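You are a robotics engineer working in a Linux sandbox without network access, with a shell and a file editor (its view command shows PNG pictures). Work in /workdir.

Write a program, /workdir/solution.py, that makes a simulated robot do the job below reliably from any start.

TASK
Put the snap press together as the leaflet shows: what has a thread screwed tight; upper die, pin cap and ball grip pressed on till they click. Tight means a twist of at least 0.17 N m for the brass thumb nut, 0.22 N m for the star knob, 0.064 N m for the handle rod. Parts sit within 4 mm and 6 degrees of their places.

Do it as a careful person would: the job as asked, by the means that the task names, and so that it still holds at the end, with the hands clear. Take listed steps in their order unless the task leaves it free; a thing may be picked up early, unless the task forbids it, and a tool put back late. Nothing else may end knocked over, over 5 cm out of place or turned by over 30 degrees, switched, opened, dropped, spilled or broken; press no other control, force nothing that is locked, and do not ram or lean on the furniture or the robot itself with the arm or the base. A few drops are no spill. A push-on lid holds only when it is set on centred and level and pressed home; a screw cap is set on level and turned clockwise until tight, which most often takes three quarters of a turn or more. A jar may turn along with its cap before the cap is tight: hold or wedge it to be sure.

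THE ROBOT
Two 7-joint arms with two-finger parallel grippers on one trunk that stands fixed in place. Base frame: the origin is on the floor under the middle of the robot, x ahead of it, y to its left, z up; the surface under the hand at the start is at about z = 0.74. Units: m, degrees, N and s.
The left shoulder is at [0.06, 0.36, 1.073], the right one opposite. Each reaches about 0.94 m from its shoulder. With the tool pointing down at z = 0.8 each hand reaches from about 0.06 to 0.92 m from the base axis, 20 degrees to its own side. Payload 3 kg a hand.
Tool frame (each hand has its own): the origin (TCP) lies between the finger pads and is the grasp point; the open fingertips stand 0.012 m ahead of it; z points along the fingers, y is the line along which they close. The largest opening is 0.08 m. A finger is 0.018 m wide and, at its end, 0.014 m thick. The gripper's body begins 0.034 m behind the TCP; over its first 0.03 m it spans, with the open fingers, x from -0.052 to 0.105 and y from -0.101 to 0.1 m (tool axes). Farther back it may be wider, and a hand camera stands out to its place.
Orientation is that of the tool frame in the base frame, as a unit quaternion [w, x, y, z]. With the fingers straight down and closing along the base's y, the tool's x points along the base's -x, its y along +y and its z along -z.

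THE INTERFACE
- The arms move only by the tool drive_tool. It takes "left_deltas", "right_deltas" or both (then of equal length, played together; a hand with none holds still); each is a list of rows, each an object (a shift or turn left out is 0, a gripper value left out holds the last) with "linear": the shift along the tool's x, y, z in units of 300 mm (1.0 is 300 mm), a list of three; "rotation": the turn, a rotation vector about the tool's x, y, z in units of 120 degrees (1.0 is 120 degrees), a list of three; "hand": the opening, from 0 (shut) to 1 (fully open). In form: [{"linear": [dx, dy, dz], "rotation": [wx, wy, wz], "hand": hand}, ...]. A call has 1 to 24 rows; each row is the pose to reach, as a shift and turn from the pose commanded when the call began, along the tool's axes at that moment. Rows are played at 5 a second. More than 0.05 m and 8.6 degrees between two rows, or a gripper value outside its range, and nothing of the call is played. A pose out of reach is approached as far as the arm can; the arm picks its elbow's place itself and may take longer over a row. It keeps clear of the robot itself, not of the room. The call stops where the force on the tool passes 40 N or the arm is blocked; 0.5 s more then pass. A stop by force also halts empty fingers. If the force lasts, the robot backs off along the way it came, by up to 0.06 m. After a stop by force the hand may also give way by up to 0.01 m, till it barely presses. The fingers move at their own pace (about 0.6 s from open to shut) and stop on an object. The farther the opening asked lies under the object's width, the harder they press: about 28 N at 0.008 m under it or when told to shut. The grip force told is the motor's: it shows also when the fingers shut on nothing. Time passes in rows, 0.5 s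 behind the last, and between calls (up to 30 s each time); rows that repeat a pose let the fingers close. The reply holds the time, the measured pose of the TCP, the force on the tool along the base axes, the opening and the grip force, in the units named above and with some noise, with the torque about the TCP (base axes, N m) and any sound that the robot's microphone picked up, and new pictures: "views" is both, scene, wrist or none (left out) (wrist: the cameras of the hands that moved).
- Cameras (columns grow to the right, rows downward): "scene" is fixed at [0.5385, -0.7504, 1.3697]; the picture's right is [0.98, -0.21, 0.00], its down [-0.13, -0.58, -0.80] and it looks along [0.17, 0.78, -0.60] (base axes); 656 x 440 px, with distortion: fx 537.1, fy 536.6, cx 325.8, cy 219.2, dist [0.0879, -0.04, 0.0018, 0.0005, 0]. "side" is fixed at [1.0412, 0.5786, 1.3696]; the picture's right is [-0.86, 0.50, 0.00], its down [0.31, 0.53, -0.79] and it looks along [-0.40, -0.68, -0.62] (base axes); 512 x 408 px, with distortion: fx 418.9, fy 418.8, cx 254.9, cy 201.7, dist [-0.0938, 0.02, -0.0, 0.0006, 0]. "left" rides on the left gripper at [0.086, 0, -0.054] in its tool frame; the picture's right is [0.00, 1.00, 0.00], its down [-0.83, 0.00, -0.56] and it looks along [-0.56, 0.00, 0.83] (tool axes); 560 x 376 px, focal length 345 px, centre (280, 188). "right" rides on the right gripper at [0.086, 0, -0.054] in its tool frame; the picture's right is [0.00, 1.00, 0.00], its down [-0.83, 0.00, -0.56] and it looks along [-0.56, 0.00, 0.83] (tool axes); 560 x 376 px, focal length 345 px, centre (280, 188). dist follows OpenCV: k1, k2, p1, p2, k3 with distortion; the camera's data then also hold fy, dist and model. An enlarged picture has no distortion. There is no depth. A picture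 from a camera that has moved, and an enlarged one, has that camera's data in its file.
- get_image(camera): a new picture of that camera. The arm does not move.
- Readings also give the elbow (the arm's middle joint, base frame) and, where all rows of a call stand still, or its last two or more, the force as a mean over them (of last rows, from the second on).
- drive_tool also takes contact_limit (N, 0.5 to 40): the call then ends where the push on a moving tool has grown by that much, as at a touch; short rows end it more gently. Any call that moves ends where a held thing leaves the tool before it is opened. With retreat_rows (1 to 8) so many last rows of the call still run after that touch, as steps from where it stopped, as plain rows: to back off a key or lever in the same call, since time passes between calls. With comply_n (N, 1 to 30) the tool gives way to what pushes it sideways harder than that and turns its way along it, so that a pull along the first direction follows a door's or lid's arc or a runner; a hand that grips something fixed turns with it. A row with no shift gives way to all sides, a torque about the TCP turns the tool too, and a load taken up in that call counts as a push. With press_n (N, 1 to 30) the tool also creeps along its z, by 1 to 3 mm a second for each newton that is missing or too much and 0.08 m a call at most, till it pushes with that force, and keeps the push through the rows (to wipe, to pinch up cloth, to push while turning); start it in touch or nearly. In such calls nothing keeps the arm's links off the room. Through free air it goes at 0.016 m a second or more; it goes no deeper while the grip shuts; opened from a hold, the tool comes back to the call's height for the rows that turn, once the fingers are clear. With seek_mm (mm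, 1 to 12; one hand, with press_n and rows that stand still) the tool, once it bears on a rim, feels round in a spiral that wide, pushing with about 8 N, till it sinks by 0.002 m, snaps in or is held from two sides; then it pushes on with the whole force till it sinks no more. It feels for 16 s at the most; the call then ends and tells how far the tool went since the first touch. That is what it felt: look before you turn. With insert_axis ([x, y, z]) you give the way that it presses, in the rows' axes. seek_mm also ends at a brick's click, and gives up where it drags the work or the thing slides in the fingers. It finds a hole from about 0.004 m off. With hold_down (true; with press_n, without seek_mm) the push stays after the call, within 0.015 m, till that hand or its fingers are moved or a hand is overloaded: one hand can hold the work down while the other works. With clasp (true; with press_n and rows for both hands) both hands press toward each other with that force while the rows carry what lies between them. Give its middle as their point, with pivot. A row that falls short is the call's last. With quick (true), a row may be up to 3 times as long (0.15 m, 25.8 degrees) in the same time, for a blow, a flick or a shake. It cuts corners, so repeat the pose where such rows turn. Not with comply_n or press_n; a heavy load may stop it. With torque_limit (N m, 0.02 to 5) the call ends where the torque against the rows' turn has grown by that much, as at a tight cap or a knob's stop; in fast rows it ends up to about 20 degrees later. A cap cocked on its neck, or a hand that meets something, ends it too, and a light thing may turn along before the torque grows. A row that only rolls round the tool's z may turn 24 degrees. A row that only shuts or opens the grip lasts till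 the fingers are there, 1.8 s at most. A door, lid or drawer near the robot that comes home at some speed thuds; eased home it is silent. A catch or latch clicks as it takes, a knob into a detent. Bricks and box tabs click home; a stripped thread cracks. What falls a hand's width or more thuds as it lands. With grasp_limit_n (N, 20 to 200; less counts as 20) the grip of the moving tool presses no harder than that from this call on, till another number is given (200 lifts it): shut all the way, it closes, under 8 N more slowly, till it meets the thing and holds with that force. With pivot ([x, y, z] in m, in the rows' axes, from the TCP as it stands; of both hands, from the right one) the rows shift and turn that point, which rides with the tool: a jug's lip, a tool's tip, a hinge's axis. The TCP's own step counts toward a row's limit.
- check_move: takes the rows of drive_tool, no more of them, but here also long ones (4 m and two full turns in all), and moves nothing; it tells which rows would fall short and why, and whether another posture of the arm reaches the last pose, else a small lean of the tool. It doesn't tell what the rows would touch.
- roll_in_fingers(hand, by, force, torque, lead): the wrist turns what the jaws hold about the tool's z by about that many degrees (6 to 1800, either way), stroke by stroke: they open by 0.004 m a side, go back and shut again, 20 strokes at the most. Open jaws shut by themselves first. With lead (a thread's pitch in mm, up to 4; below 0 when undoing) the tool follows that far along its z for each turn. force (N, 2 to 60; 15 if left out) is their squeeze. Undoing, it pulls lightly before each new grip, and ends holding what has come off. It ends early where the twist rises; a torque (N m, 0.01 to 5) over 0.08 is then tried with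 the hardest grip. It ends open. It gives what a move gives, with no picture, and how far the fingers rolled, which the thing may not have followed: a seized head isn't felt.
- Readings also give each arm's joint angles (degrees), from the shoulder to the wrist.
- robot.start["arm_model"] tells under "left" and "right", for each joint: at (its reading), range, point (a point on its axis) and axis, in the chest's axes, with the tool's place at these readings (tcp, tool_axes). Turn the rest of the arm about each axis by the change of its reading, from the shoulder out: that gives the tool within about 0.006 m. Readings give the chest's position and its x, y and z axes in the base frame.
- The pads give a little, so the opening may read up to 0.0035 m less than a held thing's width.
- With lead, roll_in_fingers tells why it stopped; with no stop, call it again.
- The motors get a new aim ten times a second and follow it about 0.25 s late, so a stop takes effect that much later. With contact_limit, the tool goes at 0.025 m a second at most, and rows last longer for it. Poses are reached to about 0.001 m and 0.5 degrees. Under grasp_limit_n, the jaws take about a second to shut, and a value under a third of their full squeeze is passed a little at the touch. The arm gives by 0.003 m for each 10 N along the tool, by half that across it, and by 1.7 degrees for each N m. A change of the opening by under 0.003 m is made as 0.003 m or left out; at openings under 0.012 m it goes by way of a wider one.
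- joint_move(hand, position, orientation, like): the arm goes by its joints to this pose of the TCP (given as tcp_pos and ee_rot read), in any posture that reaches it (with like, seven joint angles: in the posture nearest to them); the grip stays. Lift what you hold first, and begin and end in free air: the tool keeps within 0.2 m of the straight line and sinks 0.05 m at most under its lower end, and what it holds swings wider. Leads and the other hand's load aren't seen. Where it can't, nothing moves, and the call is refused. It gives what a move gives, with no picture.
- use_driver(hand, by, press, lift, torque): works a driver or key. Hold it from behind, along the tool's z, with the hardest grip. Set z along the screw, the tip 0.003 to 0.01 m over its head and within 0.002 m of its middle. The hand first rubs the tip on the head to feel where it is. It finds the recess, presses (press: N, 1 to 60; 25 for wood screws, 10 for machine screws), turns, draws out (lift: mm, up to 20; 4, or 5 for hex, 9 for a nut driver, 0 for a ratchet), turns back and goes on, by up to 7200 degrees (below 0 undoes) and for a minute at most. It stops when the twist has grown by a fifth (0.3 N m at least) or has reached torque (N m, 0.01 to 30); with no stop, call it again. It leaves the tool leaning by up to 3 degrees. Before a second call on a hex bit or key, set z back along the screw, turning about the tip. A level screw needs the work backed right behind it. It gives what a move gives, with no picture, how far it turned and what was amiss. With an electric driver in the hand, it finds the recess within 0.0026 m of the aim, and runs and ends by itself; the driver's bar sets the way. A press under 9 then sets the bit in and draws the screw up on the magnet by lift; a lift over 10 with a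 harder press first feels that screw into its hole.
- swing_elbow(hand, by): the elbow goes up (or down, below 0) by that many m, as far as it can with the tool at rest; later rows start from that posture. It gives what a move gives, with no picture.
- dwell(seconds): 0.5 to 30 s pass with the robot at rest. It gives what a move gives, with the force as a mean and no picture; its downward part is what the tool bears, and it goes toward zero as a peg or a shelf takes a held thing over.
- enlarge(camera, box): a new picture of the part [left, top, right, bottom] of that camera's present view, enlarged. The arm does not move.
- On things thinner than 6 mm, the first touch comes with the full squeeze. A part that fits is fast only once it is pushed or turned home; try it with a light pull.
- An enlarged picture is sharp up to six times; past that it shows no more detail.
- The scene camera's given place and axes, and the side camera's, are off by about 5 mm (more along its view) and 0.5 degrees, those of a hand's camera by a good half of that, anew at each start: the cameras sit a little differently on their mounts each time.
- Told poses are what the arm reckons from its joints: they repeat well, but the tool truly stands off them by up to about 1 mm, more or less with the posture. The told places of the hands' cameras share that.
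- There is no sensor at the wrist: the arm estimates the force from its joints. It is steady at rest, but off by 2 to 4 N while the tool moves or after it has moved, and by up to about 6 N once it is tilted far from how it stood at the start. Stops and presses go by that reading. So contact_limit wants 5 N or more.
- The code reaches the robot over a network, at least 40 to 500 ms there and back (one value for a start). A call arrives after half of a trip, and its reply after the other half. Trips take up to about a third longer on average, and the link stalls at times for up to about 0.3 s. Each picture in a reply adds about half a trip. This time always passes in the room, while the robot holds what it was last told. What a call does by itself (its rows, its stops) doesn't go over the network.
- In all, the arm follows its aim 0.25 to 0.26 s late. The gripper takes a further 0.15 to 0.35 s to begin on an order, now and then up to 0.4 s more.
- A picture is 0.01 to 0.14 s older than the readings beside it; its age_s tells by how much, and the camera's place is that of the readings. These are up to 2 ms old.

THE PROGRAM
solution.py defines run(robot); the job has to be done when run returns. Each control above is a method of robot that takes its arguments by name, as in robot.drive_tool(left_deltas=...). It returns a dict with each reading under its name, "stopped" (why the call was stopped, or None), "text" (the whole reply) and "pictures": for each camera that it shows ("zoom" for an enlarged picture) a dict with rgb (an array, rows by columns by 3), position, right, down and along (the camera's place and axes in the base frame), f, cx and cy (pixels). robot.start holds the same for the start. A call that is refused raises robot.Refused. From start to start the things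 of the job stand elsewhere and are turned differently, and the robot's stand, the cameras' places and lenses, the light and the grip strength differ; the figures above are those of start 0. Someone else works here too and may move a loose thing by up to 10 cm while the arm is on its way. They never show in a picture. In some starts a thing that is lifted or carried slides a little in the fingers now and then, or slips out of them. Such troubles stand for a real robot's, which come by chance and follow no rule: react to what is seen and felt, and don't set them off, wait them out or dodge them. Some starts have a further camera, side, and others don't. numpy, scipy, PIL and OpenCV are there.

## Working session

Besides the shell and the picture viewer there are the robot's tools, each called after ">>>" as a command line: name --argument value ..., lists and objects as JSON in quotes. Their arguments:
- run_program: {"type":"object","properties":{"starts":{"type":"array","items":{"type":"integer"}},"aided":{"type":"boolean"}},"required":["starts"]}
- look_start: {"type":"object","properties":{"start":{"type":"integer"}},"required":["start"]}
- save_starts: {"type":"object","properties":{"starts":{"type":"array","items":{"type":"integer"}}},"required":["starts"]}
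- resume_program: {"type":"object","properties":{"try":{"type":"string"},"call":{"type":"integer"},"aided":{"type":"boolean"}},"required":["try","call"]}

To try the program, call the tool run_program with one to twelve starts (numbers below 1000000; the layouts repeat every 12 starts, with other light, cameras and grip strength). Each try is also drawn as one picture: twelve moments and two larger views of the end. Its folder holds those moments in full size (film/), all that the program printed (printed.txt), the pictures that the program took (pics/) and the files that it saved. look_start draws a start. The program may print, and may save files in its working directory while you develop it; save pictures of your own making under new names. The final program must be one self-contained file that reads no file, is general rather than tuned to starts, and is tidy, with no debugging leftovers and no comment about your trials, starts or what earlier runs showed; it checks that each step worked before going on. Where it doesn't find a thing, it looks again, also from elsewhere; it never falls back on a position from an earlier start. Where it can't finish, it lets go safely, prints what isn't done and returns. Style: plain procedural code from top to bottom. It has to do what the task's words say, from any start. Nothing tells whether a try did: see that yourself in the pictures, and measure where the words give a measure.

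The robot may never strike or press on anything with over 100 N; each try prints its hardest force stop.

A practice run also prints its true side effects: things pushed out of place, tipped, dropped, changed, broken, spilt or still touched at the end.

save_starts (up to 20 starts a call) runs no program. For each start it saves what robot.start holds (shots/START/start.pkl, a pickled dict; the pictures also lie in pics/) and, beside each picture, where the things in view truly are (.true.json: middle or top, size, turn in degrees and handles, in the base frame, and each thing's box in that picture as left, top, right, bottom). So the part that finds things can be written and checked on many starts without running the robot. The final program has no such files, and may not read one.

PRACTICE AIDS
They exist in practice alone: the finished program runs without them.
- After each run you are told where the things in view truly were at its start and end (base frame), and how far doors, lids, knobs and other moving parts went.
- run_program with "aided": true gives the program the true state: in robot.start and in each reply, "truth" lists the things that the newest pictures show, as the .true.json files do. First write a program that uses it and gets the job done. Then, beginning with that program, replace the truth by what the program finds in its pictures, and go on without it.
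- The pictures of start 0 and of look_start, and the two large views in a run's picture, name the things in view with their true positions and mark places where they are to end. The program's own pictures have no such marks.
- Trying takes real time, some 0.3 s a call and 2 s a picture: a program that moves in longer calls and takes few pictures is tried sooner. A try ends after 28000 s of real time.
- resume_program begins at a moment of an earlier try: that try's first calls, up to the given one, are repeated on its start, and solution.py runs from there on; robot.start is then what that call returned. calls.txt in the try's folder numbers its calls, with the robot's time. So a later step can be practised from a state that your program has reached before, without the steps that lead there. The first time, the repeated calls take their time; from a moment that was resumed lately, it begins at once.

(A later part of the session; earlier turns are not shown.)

```bash
cd /workdir; wc -l src/*.py; ls dev; cat dev/build.sh dev/full.py dev/hooks.py
```

```text
  188 src/a_geom.py
  118 src/b_parts.py
  158 src/c_fit.py
  164 src/d_arm.py
  178 src/e_find.py
  458 src/f_plan.py
  209 src/g_look.py
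  312 src/h_work.py
   26 src/i_run.py
 1811 total
ball.py
base0.py
build.sh
det.py
dims.py
ed.py
fing.py
fk.py
full.py
hooks.py
ik.py
lay.py
lib.py
log.sh
meas.pkl
meas.py
mont.py
plan.py
pm.py
rect.py
route.py
show.py
stitch.py
sum.sh
#!/bin/bash
# build.sh experiment.py [state.pkl]
cd /workdir; cat src/*.py dev/hooks.py $1 > solution.py
if [ -n "$2" ]; then python3 -c "
import pickle,sys
b=open('$2','rb').read(); print('resume at call',pickle.loads(b)['call'],file=sys.stderr); print('STATE =',repr(b))" >> solution.py; fi
python3 -m py_compile solution.py

def work(robot):
    if not STATE: return real_run(robot)
    for name in SEATS:
        JOB.failed_goals = []
        if name not in FITTED and not any(attempt(install, name, count % 3 == 2) for count in range(9)): break
    for hand in HANDS: attempt(stand_clear, hand)


# ---- development hooks
import pickle, time, traceback, os
np.set_printoptions(precision=2, suppress=True, linewidth=200)
_N = SimpleNamespace(pic=0, call=0, t=0.0)
def six(T): return np.r_[T[:3, 3], rotvec(T)]
def _f(a):
    if isinstance(a, (float, np.floating)): return '%.2f' % a
    if isinstance(a, (tuple, list)): return '(' + ' '.join(map(_f, a)) + ')'
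    return str(a)
def note(*a):
    open('log.txt', 'a').write('%d|%.0f ' % (_N.call, _N.t) + ' '.join(map(_f, a)) + '\n')
_view_of = view_of
def view_of(hand, picture):
    v = _view_of(hand, picture)
    _N.pic += 1
    o = ARMS[OTHER[hand]]
    v.name = 'p%03d' % _N.pic
    pickle.dump(dict(hand=hand, told=v.told, f=v.f, centre=v.centre, width=v.width, other=(o.pose, o.width), mount=dict(MOUNT),
                     png=cv2.imencode('.png', v.image.astype(np.uint8)[:, :, ::-1])[1]), open(v.name + '.view', 'wb'))
    note('pic', v.name, hand)
    return v
_fit = fit
_FITS = []
def _key(shape): return next((n for n, s in {**SHAPES, 'FINGER': FINGER, 'HAND': HAND}.items() if s is shape), None)
def fit(sights, pose, spread, *a, **k):
    r = _fit(sights, pose, spread, *a, **k)
    who = traceback.extract_stack()[-2].name
    if who not in ('candidates', 'calibrate', 'match_cameras'):
        _FITS.append(dict(who=who, call=_N.call, sights=[(v.name, fr, [(_key(s), p) for s, p in m], [(_key(s), p) for s, p in o]) for v, fr, m, o in sights],
                          pose=pose, spread=spread, a=a, k=k, result=r))
    return r
def extra(r):
    return ' | '.join(l for l in r['text'].split('\n') if l and not l.startswith(('left_', 'right_', 'chest', 'time_s')) and 'joints allow' not in l)
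class Spy:
    def __init__(s, robot): s.r = robot; s.start = robot.start; s.Refused = robot.Refused
    def __getattr__(s, n):
        def call(**k):
            _N.call += 1
            r = getattr(s.r, n)(**k)
            _N.t = r.get('time_s', _N.t); _N.last = r
            if n not in ('get_image', 'enlarge', 'check_move') and extra(r): note('  >', n, {a: b for a, b in k.items() if 'deltas' not in a and 'axis' not in a}, extra(r)[:400])
            return r
        return call
def save(tag):
    pickle.dump(_FITS, open('fits.pkl', 'wb'))
    st = dict(FAST=FAST, LOST=LOST, POSES=POSES, FITTED=FITTED, MOUNT=MOUNT, ARMS=ARMS, JOB={k: v for k, v in vars(JOB).items() if k != 'robot'}, call=_N.call, pic=_N.pic)
    pickle.dump(st, open('state_%s.pkl' % tag.replace(' ', '_'), 'wb')); note('STATE', tag)
def restore(robot, st):
    JOB.robot = robot; FAST.update(st['FAST']); LOST.update(st['LOST']); POSES.update(st['POSES']); FITTED[:] = st['FITTED']; MOUNT.update(st['MOUNT']); ARMS.update(st['ARMS'])
    vars(JOB).update(st['JOB']); _N.call = st['call']; _N.pic = st['pic']; read(robot.start)
STATE = None
real_run = run
_install = install
def install(name, regrip):
    _install(name, regrip); save(name)
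_print = print
def print(*a):
    note('PRINT', *a)
    if 'Trouble' not in a[0]: _print(*a)
def run(robot):
    robot = Spy(robot)
    try:
        if STATE: restore(robot, pickle.loads(STATE))
        work(robot)
    except Exception:
        note(traceback.format_exc()); print(traceback.format_exc()[-80:])
    save('end')
_TN={'press base':'base','die holder':'holder','cupped lower die':'lower die','cloth fence':'fence','square spacer':'spacer','press head':'head','clamp collar':'collar','return spring':'spring','press ram':'ram','lever block':'lever','pivot pin':'pin','brass thumb nut':'nut','star knob':'knob','brass upper die':'upper die','pin cap':'cap'}
def TRUTH(r,name):
    return [(np.array(t['centre'])*1000,t['yaw'],t['tilt']) for t in r.get('truth',[]) if name.endswith(_TN.get(t['name'],'?'))]
```

```bash
cd /workdir; cat src/a_geom.py src/b_parts.py src/c_fit.py
```

```text
"""Assembles the hand snap press in the order of its leaflet.

Lengths are in mm, angles in degrees, poses are 4 x 4 matrices in the robot's base frame.
Parts are found by fitting their drawn outlines to the pictures of the hand cameras.
"""
import functools
import heapq
import itertools
from types import SimpleNamespace

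import cv2
import numpy as np
from scipy.spatial import ConvexHull
from scipy.spatial.transform import Rotation

# ---------------------------------------------------------------- poses

X, Y, Z = np.eye(3)


def shift(x=0.0, y=0.0, z=0.0):
    pose = np.eye(4)
    pose[:3, 3] = x, y, z
    return pose


def turn(x=0.0, y=0.0, z=0.0):
    pose = np.eye(4)
    pose[:3, :3] = cv2.Rodrigues(np.radians([x, y, z]))[0]
    return pose


def inv(pose):
    back = np.eye(4)
    back[:3, :3] = pose[:3, :3].T
    back[:3, 3] = -pose[:3, 3] @ pose[:3, :3]
    return back


def apply(pose, points):
    return np.asarray(points, float) @ pose[:3, :3].T + pose[:3, 3]


def rotvec(pose):
    return np.degrees(cv2.Rodrigues(pose[:3, :3])[0][:, 0])


def norm(vectors):
    return np.sqrt(np.vecdot(vectors, vectors))


def unit(vectors):
    return vectors / np.maximum(norm(vectors), 1e-12)[..., None]


def cross(a, b):
    return np.array([a[1] * b[2] - a[2] * b[1], a[2] * b[0] - a[0] * b[2], a[0] * b[1] - a[1] * b[0]])


def wrap(angle, period=360):
    return (angle + period / 2) % period - period / 2


def ramp(values, none, full):
    return np.minimum(np.maximum((values - none) / (full - none), 0), 1)


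def yaw_of(pose):
    return np.degrees(np.arctan2(pose[1, 0], pose[0, 0]))


def angle_between(a, b):
    return np.degrees(np.arctan2(norm(cross(a, b)), np.dot(a, b)))


def placed(pose, position):
    """The same orientation at another position."""
    moved = pose.copy()
    moved[:3, 3] = position
    return moved


def swing(a, b):
    """The least turn that takes direction a to direction b."""
    return turn(*(unit(cross(a, b)) * angle_between(a, b)))


def blend(a, b, share):
    return placed(a @ turn(*(rotvec(inv(a) @ b) * share)), a[:3, 3] + (b[:3, 3] - a[:3, 3]) * share)


# ---------------------------------------------------------------- shapes
# A shape is a union of convex pieces, plus rims (of holes) drawn on their faces.

def circle(radius, z, sides=40):
    angles = np.arange(sides) * 2 * np.pi / sides
    return np.c_[radius * np.cos(angles), radius * np.sin(angles), np.full(sides, float(z))]


def square(half, z):
    return np.array([[half, half, z], [-half, half, z], [-half, -half, z], [half, -half, z]], float)


def lathe(*profile, section=circle):
    """Corners of the convex piece with the given (radius, height) sections."""
    return np.vstack([section(radius, z) for radius, z in profile])


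def box(xs, ys, zs):
    return np.array(list(itertools.product(xs, ys, zs)), float)


def rounded(xs, ys, radii, z, inset=0.0):
    """A rectangle with round corners; radii go anticlockwise from the +x +y corner."""
    corners = []
    for k, (x, y) in enumerate([(1, 1), (0, 1), (0, 0), (1, 0)]):
        arc = np.radians(np.linspace(90 * k, 90 * k + 90, 7))
        middle = xs[x] + (1 - 2 * x) * radii[k], ys[y] + (1 - 2 * y) * radii[k], z
        corners.append(middle + (radii[k] - inset) * np.c_[np.cos(arc), np.sin(arc), 0 * arc])
    return np.vstack(corners)


def along_edges(starts, ends, spacing):
    """Points spread evenly along edges, and the edge that each lies on."""
    counts = np.maximum(1, np.round(norm(ends - starts) / spacing)).astype(int)
    edge = np.repeat(np.arange(len(starts)), counts)
    share = (np.arange(len(edge)) - np.repeat(np.cumsum(counts) - counts, counts) + 0.5) / counts[edge]
    return starts[edge] + (ends - starts)[edge] * share[:, None], edge, (norm(ends - starts) / counts)[edge]


def depth_outside(shape, points):
    """About how far each point (in the shape's frame) lies outside it; below 0 is inside."""
    return np.min([(planes[:, :3] @ np.atleast_2d(points).T + planes[:, 3:]).max(0) for planes in shape.planes], axis=0)


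def make_shape(pieces, rims=(), spacing=1.0):
    """pieces: (tone, corners); rims: (closed line, normal of the face that it lies on)."""
    shape = SimpleNamespace(tones=[tone for tone, _ in pieces], corners=[c for _, c in pieces], planes=[])
    edges = []
    for corners in shape.corners:
        hull = ConvexHull(corners)
        shape.planes.append(hull.equations[np.unique(hull.equations.round(4), axis=0, return_index=True)[1]])
        normals = hull.equations[:, :3]
        for k in range(3):
            other = hull.neighbors[:, k]
            real = (other > np.arange(len(other))) & ((normals * normals[other]).sum(1) < 0.99999)
            ends = [corners[hull.simplices[real, (k + i) % 3]] for i in (1, 2)]
            edges.append(np.stack(ends + [normals[real], normals[other[real]]], 1))
    solid_edges = sum(len(e) for e in edges)
    for line, normal in rims:
        edges.append(np.stack([line, np.roll(line, 1, 0), 0 * line + normal, 0 * line + normal], 1))
    starts, ends, side_a, side_b = np.vstack(edges).transpose(1, 0, 2)
    points, edge, length = along_edges(starts, ends, spacing)
    tangent, side_a, side_b = unit(ends - starts)[edge], side_a[edge], side_b[edge]
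    rim = edge >= solid_edges
    sharp = rim | ((side_a * side_b).sum(1) < np.cos(np.radians(33)))
    around = [np.cos(a) * side_a + np.sin(a) * np.cross(tangent, side_a) for a in np.radians(np.arange(15, 360, 30))]
    filled = sum(depth_outside(shape, points + 0.1 * way) < 0 for way in around)
    keep = rim | ((filled < 12) & ~(sharp & (filled == 6)))     # neither buried nor a flush seam
    shape.points, shape.tangent, shape.length = points[keep], tangent[keep], length[keep]
    shape.side_a, shape.side_b, shape.sharp = side_a[keep], side_b[keep], sharp[keep]
    every = np.vstack(shape.corners)
    shape.low, shape.high = every.min(0), every.max(0)
    shape.middle = (shape.low + shape.high) / 2
    shape.radius = norm(every - shape.middle).max()
    shape.feelers = shape.points[np.unique((shape.points / 2.5).round(), axis=0, return_index=True)[1]]
    return shape


def gap(these, those, limit):
    """About the least distance between two lists of (shape, pose) bodies, up to a limit."""
    if not those:
        return limit
    mine, others = (np.array([[*apply(pose, shape.middle), shape.radius] for shape, pose in side]) for side in (these, those))
    apart = norm(mine[:, None, :3] - others[:, :3]) - mine[:, 3:] - others[:, 3]
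    for i, j in zip(*np.nonzero(apart < limit)):
        for (shape, pose), (other, other_pose) in (these[i], those[j]), (those[j], these[i]):
            relative = inv(pose) @ other_pose
            reach = shape.high - shape.middle + limit
            if (abs(apply(relative, other.middle) - shape.middle) > reach + abs(relative[:3, :3]) @ (other.high - other.middle)).any():
                break
            points = relative[:3, :3] @ other.feelers.T + relative[:3, 3:]
            points = points.T[(abs(points - shape.middle[:, None]) < reach[:, None]).all(0)]
            if len(points):
                limit = max(0.0, min(limit, depth_outside(shape, points).min()))
        if limit <= 0:
            break
    return limit


# ---------------------------------------------------------------- the kit
# Each part's frame: origin in the end that goes in first, z pointing out of its seat, x toward the press's back.

SIDEWAYS = turn(x=90)
RAM_X, COLUMN_X, STUD_X, STUD_Y = -45.0, 50.0, -13.0, 52.0      # on the base
HEAD_X, PIVOT_X, PIVOT_Z = 3.0, -9.1, 82.2                      # the head on the base; the pivot in the head
LEVER_HOLE_X, LEVER_STUD_X = 21.95, -9.9


def peg(radius, bottom, top, low_chamfer=0.0, chamfer=0.0):
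    profile = [(radius - low_chamfer, bottom), (radius, bottom + low_chamfer),
               (radius, top - chamfer), (radius - chamfer, top)]
    return lathe(*dict.fromkeys(profile))


def cross_holes(x, half_width, z, radius):
    return [(apply(shift(x, s * half_width, z) @ SIDEWAYS, circle(radius, 0)), s * Y) for s in (-1, 1)]


def make_base():
    fillet = [(3, 0)] + [(16.5 + 3.3 * np.sin(a), 3.3 - 3.3 * np.cos(a)) for a in np.radians([0, 22, 45, 68, 90])]
    plate = np.vstack([rounded((-85, 85), (-85, 85), [14] * 4, z, inset) for z, inset in fillet])
    return make_shape(
        [("green", plate), ("green", peg(17.8, 19.8, 30.8) + RAM_X * X),
         ("green", lathe((24, 19.8), (18, 62.8), section=square) + COLUMN_X * X),
         ("steel", lathe((10, 62.8), (10, 131.8), (8, 133.9), section=square) + COLUMN_X * X),
         ("steel", peg(3.85, 133.9, 155.7, chamfer=1) + COLUMN_X * X)]
        + [("steel", peg(2.85, 19.8, 41.6, chamfer=0.8) + (STUD_X, y, 0)) for y in (-STUD_Y, STUD_Y)],
        [(circle(9.8, 30.8) + RAM_X * X, Z), (box((-79.6, -68.4), (-35.1, 35.1), (19.8,))[[0, 1, 3, 2]], Z)], 2)


def make_head():
    nose, across = (RAM_X - HEAD_X) * X, (-17.95, 17.95)
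    neck = np.vstack([box((-22.9,), across, (0, 34.8)), box((-38,), (-12, 12), (0, 34.8))])
    pieces = [box((-22.9, 65), across, (0, 34.8)), neck, peg(17.9, 0, 34.8) + nose, peg(15.65, 34.8, 37.7) + nose,
              box((-22.9, 3.8), across, (34.8, 69.5)), box((3.8, 7.8), (-17.7, 17.7), (34.8, 87.6)),
              box((-22.9, 3.8), (8.7, 17.95), (69.5, 94.7)), box((-22.9, 3.8), (-17.95, -8.7), (69.5, 94.7))]
    rims = [(circle(13.3, 37.7) + nose, Z), (square(10.15, 34.8) + (COLUMN_X - HEAD_X) * X, Z)]
    return make_shape([("green", p) for p in pieces], rims + cross_holes(PIVOT_X, 17.95, PIVOT_Z, 4.25), 1.2)


def make_lever():
    body = np.vstack([apply(SIDEWAYS, rounded((-33.9, 33.9), (0, 23.9), [6, 8.1, 3.8, 6], y)) for y in (-7.95, 7.95)])
    return make_shape([("black", body), ("steel", peg(3.95, 23.9, 35.7, chamfer=0.95) + LEVER_STUD_X * X)],
                      cross_holes(LEVER_HOLE_X, 7.95, 11.95, 4.3))


def make_knob():
    arc = np.radians(np.arange(-30, 31, 7.5))
    edge = np.vstack([[0, 0], (15.85 + 1.05 * np.cos(6 * arc))[:, None] * np.c_[np.cos(arc), np.sin(arc)]])
    lobe = np.vstack([np.c_[edge, np.full(len(edge), z)] for z in (9.1, 20.8)])
    return turned("black", peg(8.9, 0, 9.1), *(apply(turn(z=a), lobe) for a in range(0, 360, 60)), below=5.4, above=4.05)


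def turned(tone, *pieces, below=0.0, above=0.0):
    """A lathe-turned part, with the radii of the bores in its ends."""
    ends = (below, 0, -Z), (above, pieces[-1][:, 2].max(), Z)
    return make_shape([(tone, p) for p in pieces], [(circle(r, z), normal) for r, z, normal in ends if r], 0.7)


SHAPES = {
    "base": make_base(), "head": make_head(), "lever": make_lever(), "knob": make_knob(),
    "leaflet": make_shape([("paper", np.vstack([box((0, 6), (-210, 210), (0,)), box((145,), (-210, 210), (266,))]))],
                          spacing=4),
    "rack": make_shape([("wood", box((-22, 22), (-95, 95), (0, 25.8)))], spacing=2),
    "fence": make_shape([("steel", box((-10.9, 10.9), (-69.9, 69.9), (0, 9.9)))],
                        [(circle(3.45, 9.9) + y * Y, Z) for y in (-STUD_Y, STUD_Y)]),
    "spacer": make_shape([("black", lathe((14, 0), (14, 35), section=square))],
                         [(square(11.45, 35), Z), (square(11.45, 0), -Z)]),
    "spring": turned("steel", lathe((10.5, 1), (11.2, 1.3), (11.5, 2), (11.5, 22), (11.2, 22.7), (10.5, 23))),
    "holder": turned("steel", peg(9.4, 0, 11), peg(14.85, 11, 20.9), below=4.3, above=5.45),
    "nut": turned("brass", peg(7.35, 0, 5.1), peg(12.15, 5.1, 13.85), below=4.2, above=3.25),
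    "collar": turned("steel", peg(16.4, 0, 7.85), below=5.4, above=5.4),
    "cap": turned("black", peg(7.8, 0, 13.95), below=5.25),
    "ram": turned("steel", peg(12.45, 69.9, 79.9, chamfer=1), peg(7.97, 0, 69.9, low_chamfer=1.3), below=4.65),
    "ball": turned("red", lathe(*[(15.87 * np.cos(a), 13 + 15.87 * np.sin(a)) for a in np.radians(range(-55, 90, 8))]),
                   below=5.2),
    "lower die": turned("black", peg(3.95, 0, 9, low_chamfer=1), peg(8.15, 9, 20.95)),
    "upper die": turned("brass", peg(3.48, 0, 10, low_chamfer=1), peg(6.47, 10, 24, chamfer=2),
                        lathe((2, 24), (1.2, 26))),
    "pin": turned("steel", peg(3.98, 0, 45.85, low_chamfer=1.8), peg(7.97, 45.85, 55.85, chamfer=1)),
    "rod": turned("steel", peg(6.96, 0, 64.4), peg(3.95, 64.4, 76.8, chamfer=1), below=5.2),
}
SHAPES["first nut"] = SHAPES["second nut"] = SHAPES.pop("nut")
KEYED = {"head": 360, "fence": 180, "lever": 360, "spacer": 90}       # the least turn after which a part fits again
PERIODS = KEYED | {"leaflet": 360, "base": 360, "rack": 360, "knob": 60}    # and after which a thing looks the same
LAID_OUT = {name: np.eye(4) for name in SHAPES} | {"ram": shift(z=79.9) @ turn(y=180)}
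TIPPED = {"holder": (0, 63.6, 90, 180), "first nut": (0, 46.7, 90, 180), "second nut": (0, 46.7, 90, 180),
          "knob": (0, 55, 90, 180), "lower die": (0, 90, 180), "upper die": (0, 90), "cap": (0, 90, 180),
          "ram": (86.3, 180), "pin": (84.8, 180), "ball": (0, 60, 90, 120, 150, 180), "rod": (0, 90), "spring": (0, 90),
          "spacer": (0, 90), "collar": (0, 90), "head": (0, 90, -90), "lever": (0, 90, -90)}   # how a part may land
RACKED = {"lower die": shift(0, 70, 17), "upper die": shift(0, 25, 16), "pin": shift(0, -20, 4), "rod": shift(0, -70, 4)}

# The hand in its tool frame; the finger is the +y one, shut.
FINGERTIP, PAD_MIDDLE = 12.0, 3.3
PAD = apply(SIDEWAYS, rounded((-8.52, 8.52), (-5.33, FINGERTIP), [3.9, 3.9, 0, 0], 0))
FINGER = make_shape(
    [("black", np.vstack([PAD, PAD + 9.38 * Y])), ("steel", np.vstack([PAD + 9.53 * Y, PAD + 14.34 * Y])),
     ("steel", np.vstack([box((-8.52, 8.52), (8.14, 14.34), (-5.33,)), box((-10.3, 10.3), (17.4, 28.5), (-23,))])),
     ("steel", box((-10.5, 10.5), (12.5, 28.5), (-34, -23)))], spacing=0.5)
HAND = make_shape(
    [("steel", np.vstack([box((-20, 20), (-102, 102), (-34, -100)), circle(32, -108, 12)])),
     ("black", box((-52, -20), (-22, 22), (-86, -42))),
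     ("black", apply(shift(95, 0, -65) @ turn(y=-34), box((-14, 14), (-17, 17), (-13, 13)))),
     ("black", np.vstack([box((28,), (-8, 8), (-103, -90)), box((85,), (-8, 8), (-78, -64))])),
     ("steel", box((-25, 25), (-100, 100), (-150, -100))),
     ("steel", np.vstack([circle(48, z, 12) for z in (-108, -270)]))], spacing=4)
# The forearm: origin in the wrist, z toward the elbow, y along the wrist's hinge toward the side that bulges.
FOREARM = make_shape(
    [("steel", apply(SIDEWAYS, np.vstack([circle(50, 56, 12), circle(50, -110, 12), circle(40, -131, 12)]))),
     ("steel", np.vstack([circle(35, 0, 12) + 95 * Y, circle(58, 200, 12)])),
     ("steel", np.vstack([circle(58, z, 12) for z in (200, 330)]))], spacing=12)


def fingers(tool, width):
    return [(FINGER, tool @ turn(z=a) @ shift(y=width / 2)) for a in (0, 180)]


# ---------------------------------------------------------------- outlines in pictures

def camera_pose(view):
    return view.told @ MOUNT[view.hand]


def project(view, points, camera=None):
    local = apply(inv(camera_pose(view) if camera is None else camera), points)
    return local[..., :2] / np.maximum(local[..., 2:], 1.0) * view.f + view.centre


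def in_frame(view, pixels, margin=3):
    height, width = view.image.shape[:2]
    return ((pixels >= margin) & (pixels <= (width - 1 - margin, height - 1 - margin))).all(-1)


def sample(image, pixels):
    """Image values at an (n, m, 2) array of pixel positions."""
    return cv2.remap(image, pixels.astype(np.float32), None, cv2.INTER_LINEAR)


def hidden(points, eye, bodies):
    """Which points cannot be seen from the eye because one of the (shape, pose) bodies is in the way."""
    covered = np.zeros(len(points), bool)
    for shape, pose in bodies:
        local, source = apply(inv(pose), points), apply(inv(pose), eye)
        way = unit(source - local)
        for corners, planes in zip(shape.corners, shape.planes):
            middle = corners.mean(0)
            near = np.flatnonzero(~covered & (norm(np.cross(middle - local, way)) < norm(corners - middle).max()))
            height = local[near] @ planes[:, :3].T + planes[:, 3] + 0.05
            rate = way[near] @ planes[:, :3].T + 1e-9
            reach = -height / rate
            enter = np.where(rate < 0, reach, 0).max(1, initial=0)
            leave = np.where(rate > 0, reach, np.inf).min(1)
            covered[near] = (enter < leave) & (enter < norm(source - local[near]))
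    return covered


def outline(view, shape, pose, others=(), most=400):
    """The shape's visible edge points (in its frame), their pixels and the edges' normals in the picture."""
    eye = camera_pose(view)[:3, 3]
    sight = unit(apply(inv(pose), eye) - shape.points)
    face_a, face_b = (sight * shape.side_a).sum(1), (sight * shape.side_b).sum(1)
    shown = np.flatnonzero((face_a * face_b < 0) | (shape.sharp & (np.minimum(face_a, face_b) > 0.08)))
    points = apply(pose, shape.points[shown])
    pixels = project(view, points)
    run = project(view, points + 0.1 * shape.tangent[shown] @ pose[:3, :3].T) - pixels
    drawn = np.cumsum(norm(run) * 10 * shape.length[shown] * in_frame(view, pixels))
    pick = np.flatnonzero(np.diff(np.floor(drawn / max(1.5, drawn[-1] / most)), prepend=0))
    pick = pick[~hidden(points[pick], eye, [(shape, pose), *others, *view.blockers])]
    return shape.points[shown[pick]], pixels[pick], unit(run[pick]) @ [[0, 1], [-1, 0]]


def prepare(view, rgb):
    """Gives the view its colour gradients and a field that tells how clearly an edge runs in which direction."""
    view.image = rgb.astype(np.float32)
    grey = view.image.mean(2, keepdims=True)
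    smooth = cv2.GaussianBlur(grey + 1.5 * (view.image - grey), (0, 0), 0.9)
    level = cv2.GaussianBlur(grey, (0, 0), 8)[..., None] + 30
    view.dx, view.dy = (cv2.Sobel(smooth, cv2.CV_32F, i, 1 - i, scale=0.125) / level for i in (1, 0))
    xx, xy, yy = ((a * b).sum(2) for a, b in ((view.dx, view.dx), (view.dx, view.dy), (view.dy, view.dy)))
    view.grain = max(0.003, float(np.sqrt(np.percentile(xx + yy, 40))))
    view.field = np.dstack([xx - yy, 2 * xy]) / (xx + yy + (3.5 * view.grain) ** 2)[..., None]


def doubled(normals):
    return np.stack([normals[..., 0] ** 2 - normals[..., 1] ** 2, 2 * normals[..., 0] * normals[..., 1]], -1)


def edges_across(view, pixels, normals, reach):
    """Offsets and strengths of the picture's edges along each normal; the strength is 0 where there is none."""
    steps = np.arange(-reach - 1, reach + 2)
    line = pixels[:, None] + steps[:, None] * normals[:, None]
    side = (normals @ [[0, 1], [-1, 0]])[:, None]
    dx, dy = (sum(sample(g, line + k * side) for k in (-2, 0, 2)) / 3 for g in (view.dx, view.dy))
    nx, ny = normals[:, None, None, 0], normals[:, None, None, 1]
    across, along = norm(dx * nx + dy * ny), norm(dy * nx - dx * ny)[:, 1:-1]
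    before, here, after = across[:, :-2], across[:, 1:-1], across[:, 2:]
    peak = (here > before) & (here >= after) & (here > 1.6 * view.grain) & (here > 2 * along)
    offsets = steps[1:-1] + np.where(peak, 0.5 * (before - after) / np.minimum(before - 2 * here + after, -1e-9), 0)
    return offsets, peak * here / (here + 5 * view.grain)


def fit(sights, pose, spread, axes=np.eye(3), pivot=None):
    """Fits a rigid group of shapes to pictures; gives its pose and the share of its outline that was seen.

    sights: (view, frame that the pose is given in, [(shape, pose in the group)], other bodies in the base frame).
    spread: how far the pose may be off, as three shifts along and three turns about the axes through the pivot.
    """
    spread = np.maximum(spread, 1e-3)
    shape, local = sights[0][2][0]
    centre = shift(*(apply(pose @ local, shape.middle) if pivot is None else pivot))
    centre[:3, :3] = axes

    def changed(change):
        return centre @ shift(*change[:3]) @ turn(*change[3:]) @ inv(centre) @ pose

    def outlines(change, most):
        """For each view: outline pixels, their normals, how they move with the change, and pixels per mm."""
        found, now = [], changed(change)
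        for view, frame, members, others in sights:
            bodies = [(shape, frame @ now @ local) for shape, local in members]
            seen = [outline(view, *body, bodies[:k] + bodies[k + 1:] + others, most) for k, body in enumerate(bodies)]
            points = np.vstack([apply(local, s[0]) for (_, local), s in zip(members, seen)])
            if len(points) >= 20:
                pixels, normals = (np.vstack([s[k] for s in seen]) for k in (1, 2))
                moves = [project(view, apply(frame @ changed(change + d), points)) - pixels for d in np.eye(6) * 0.01]
                scale = view.f / norm(apply(frame @ now, points.mean(0)) - view.told[:3, 3])
                found.append((view, pixels, normals, np.stack(moves) / 0.01, scale))
        return found

    def search(found):
        """The likeliest changes, by drawing ever closer round the best ones."""
        draw = np.random.default_rng(0)
        blur = max(norm(np.einsum("knd,nd,k->nk", m, n, spread)).mean() for _, _, n, m, _ in found) / 7
        best, width = np.zeros((1, 6)), 1.2
        while True:
            tries = best[draw.integers(len(best), size=1500)] + draw.normal(size=(1500, 6)) * spread * width
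            tries = np.vstack([best, tries])
            score = 0
            for view, pixels, normals, moves, _ in found:
                field = cv2.GaussianBlur(view.field, (0, 0), max(blur, 0.7))
                there = pixels.astype(np.float32) + np.tensordot(tries.astype(np.float32), moves.astype(np.float32), 1)
                score = score + np.tensordot(sample(field, there), doubled(normals).astype(np.float32), 2)
            order = np.argsort(-score * np.exp(-0.008 * ((tries / spread) ** 2).sum(1)))
            best = tries[order[:40]]
            if blur < 1.5:
                return best[0]
            blur, width = blur * 0.45, width * 0.4

    def refine(change, tolerance):
        edges = []
        for view, pixels, normals, moves, scale in outlines(change, 400):
            edges.append((np.einsum("knd,nd->nk", moves, normals), max(1.0, 0.15 * scale),
                          *edges_across(view, pixels, normals, int(3 * tolerance * max(1.0, 0.15 * scale)) + 1)))
        step, shares = np.zeros(6), [[0.0]]
        for _ in range(8 if edges else 0):
            matrix, vector, shares = np.diag(spread ** -2.0), -change / spread ** 2, []
            for rates, fuzz, offsets, strength in edges:
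                closeness = np.exp(-0.5 * ((offsets - (rates @ step)[:, None]) / (tolerance * fuzz)) ** 2)
                total = (strength * closeness).sum(1)
                weight = total / (total + 0.1) / (tolerance * fuzz) ** 2 / 4
                matrix = matrix + rates.T @ (rates * weight[:, None])
                vector = vector + rates.T @ (weight * (strength * closeness * offsets).sum(1) / (total + 1e-9))
                shares.append(((strength > 0) * closeness).max(1))
            step = np.linalg.solve(matrix, vector)
        return change + step, np.concatenate(shares).mean()

    found = outlines(np.zeros(6), 150)
    if not found:
        return pose, 0.0
    change = search(found)
    for tolerance in (2.0, 1.2, 0.8):
        change, seen = refine(change, tolerance)
    return changed(change), seen
```

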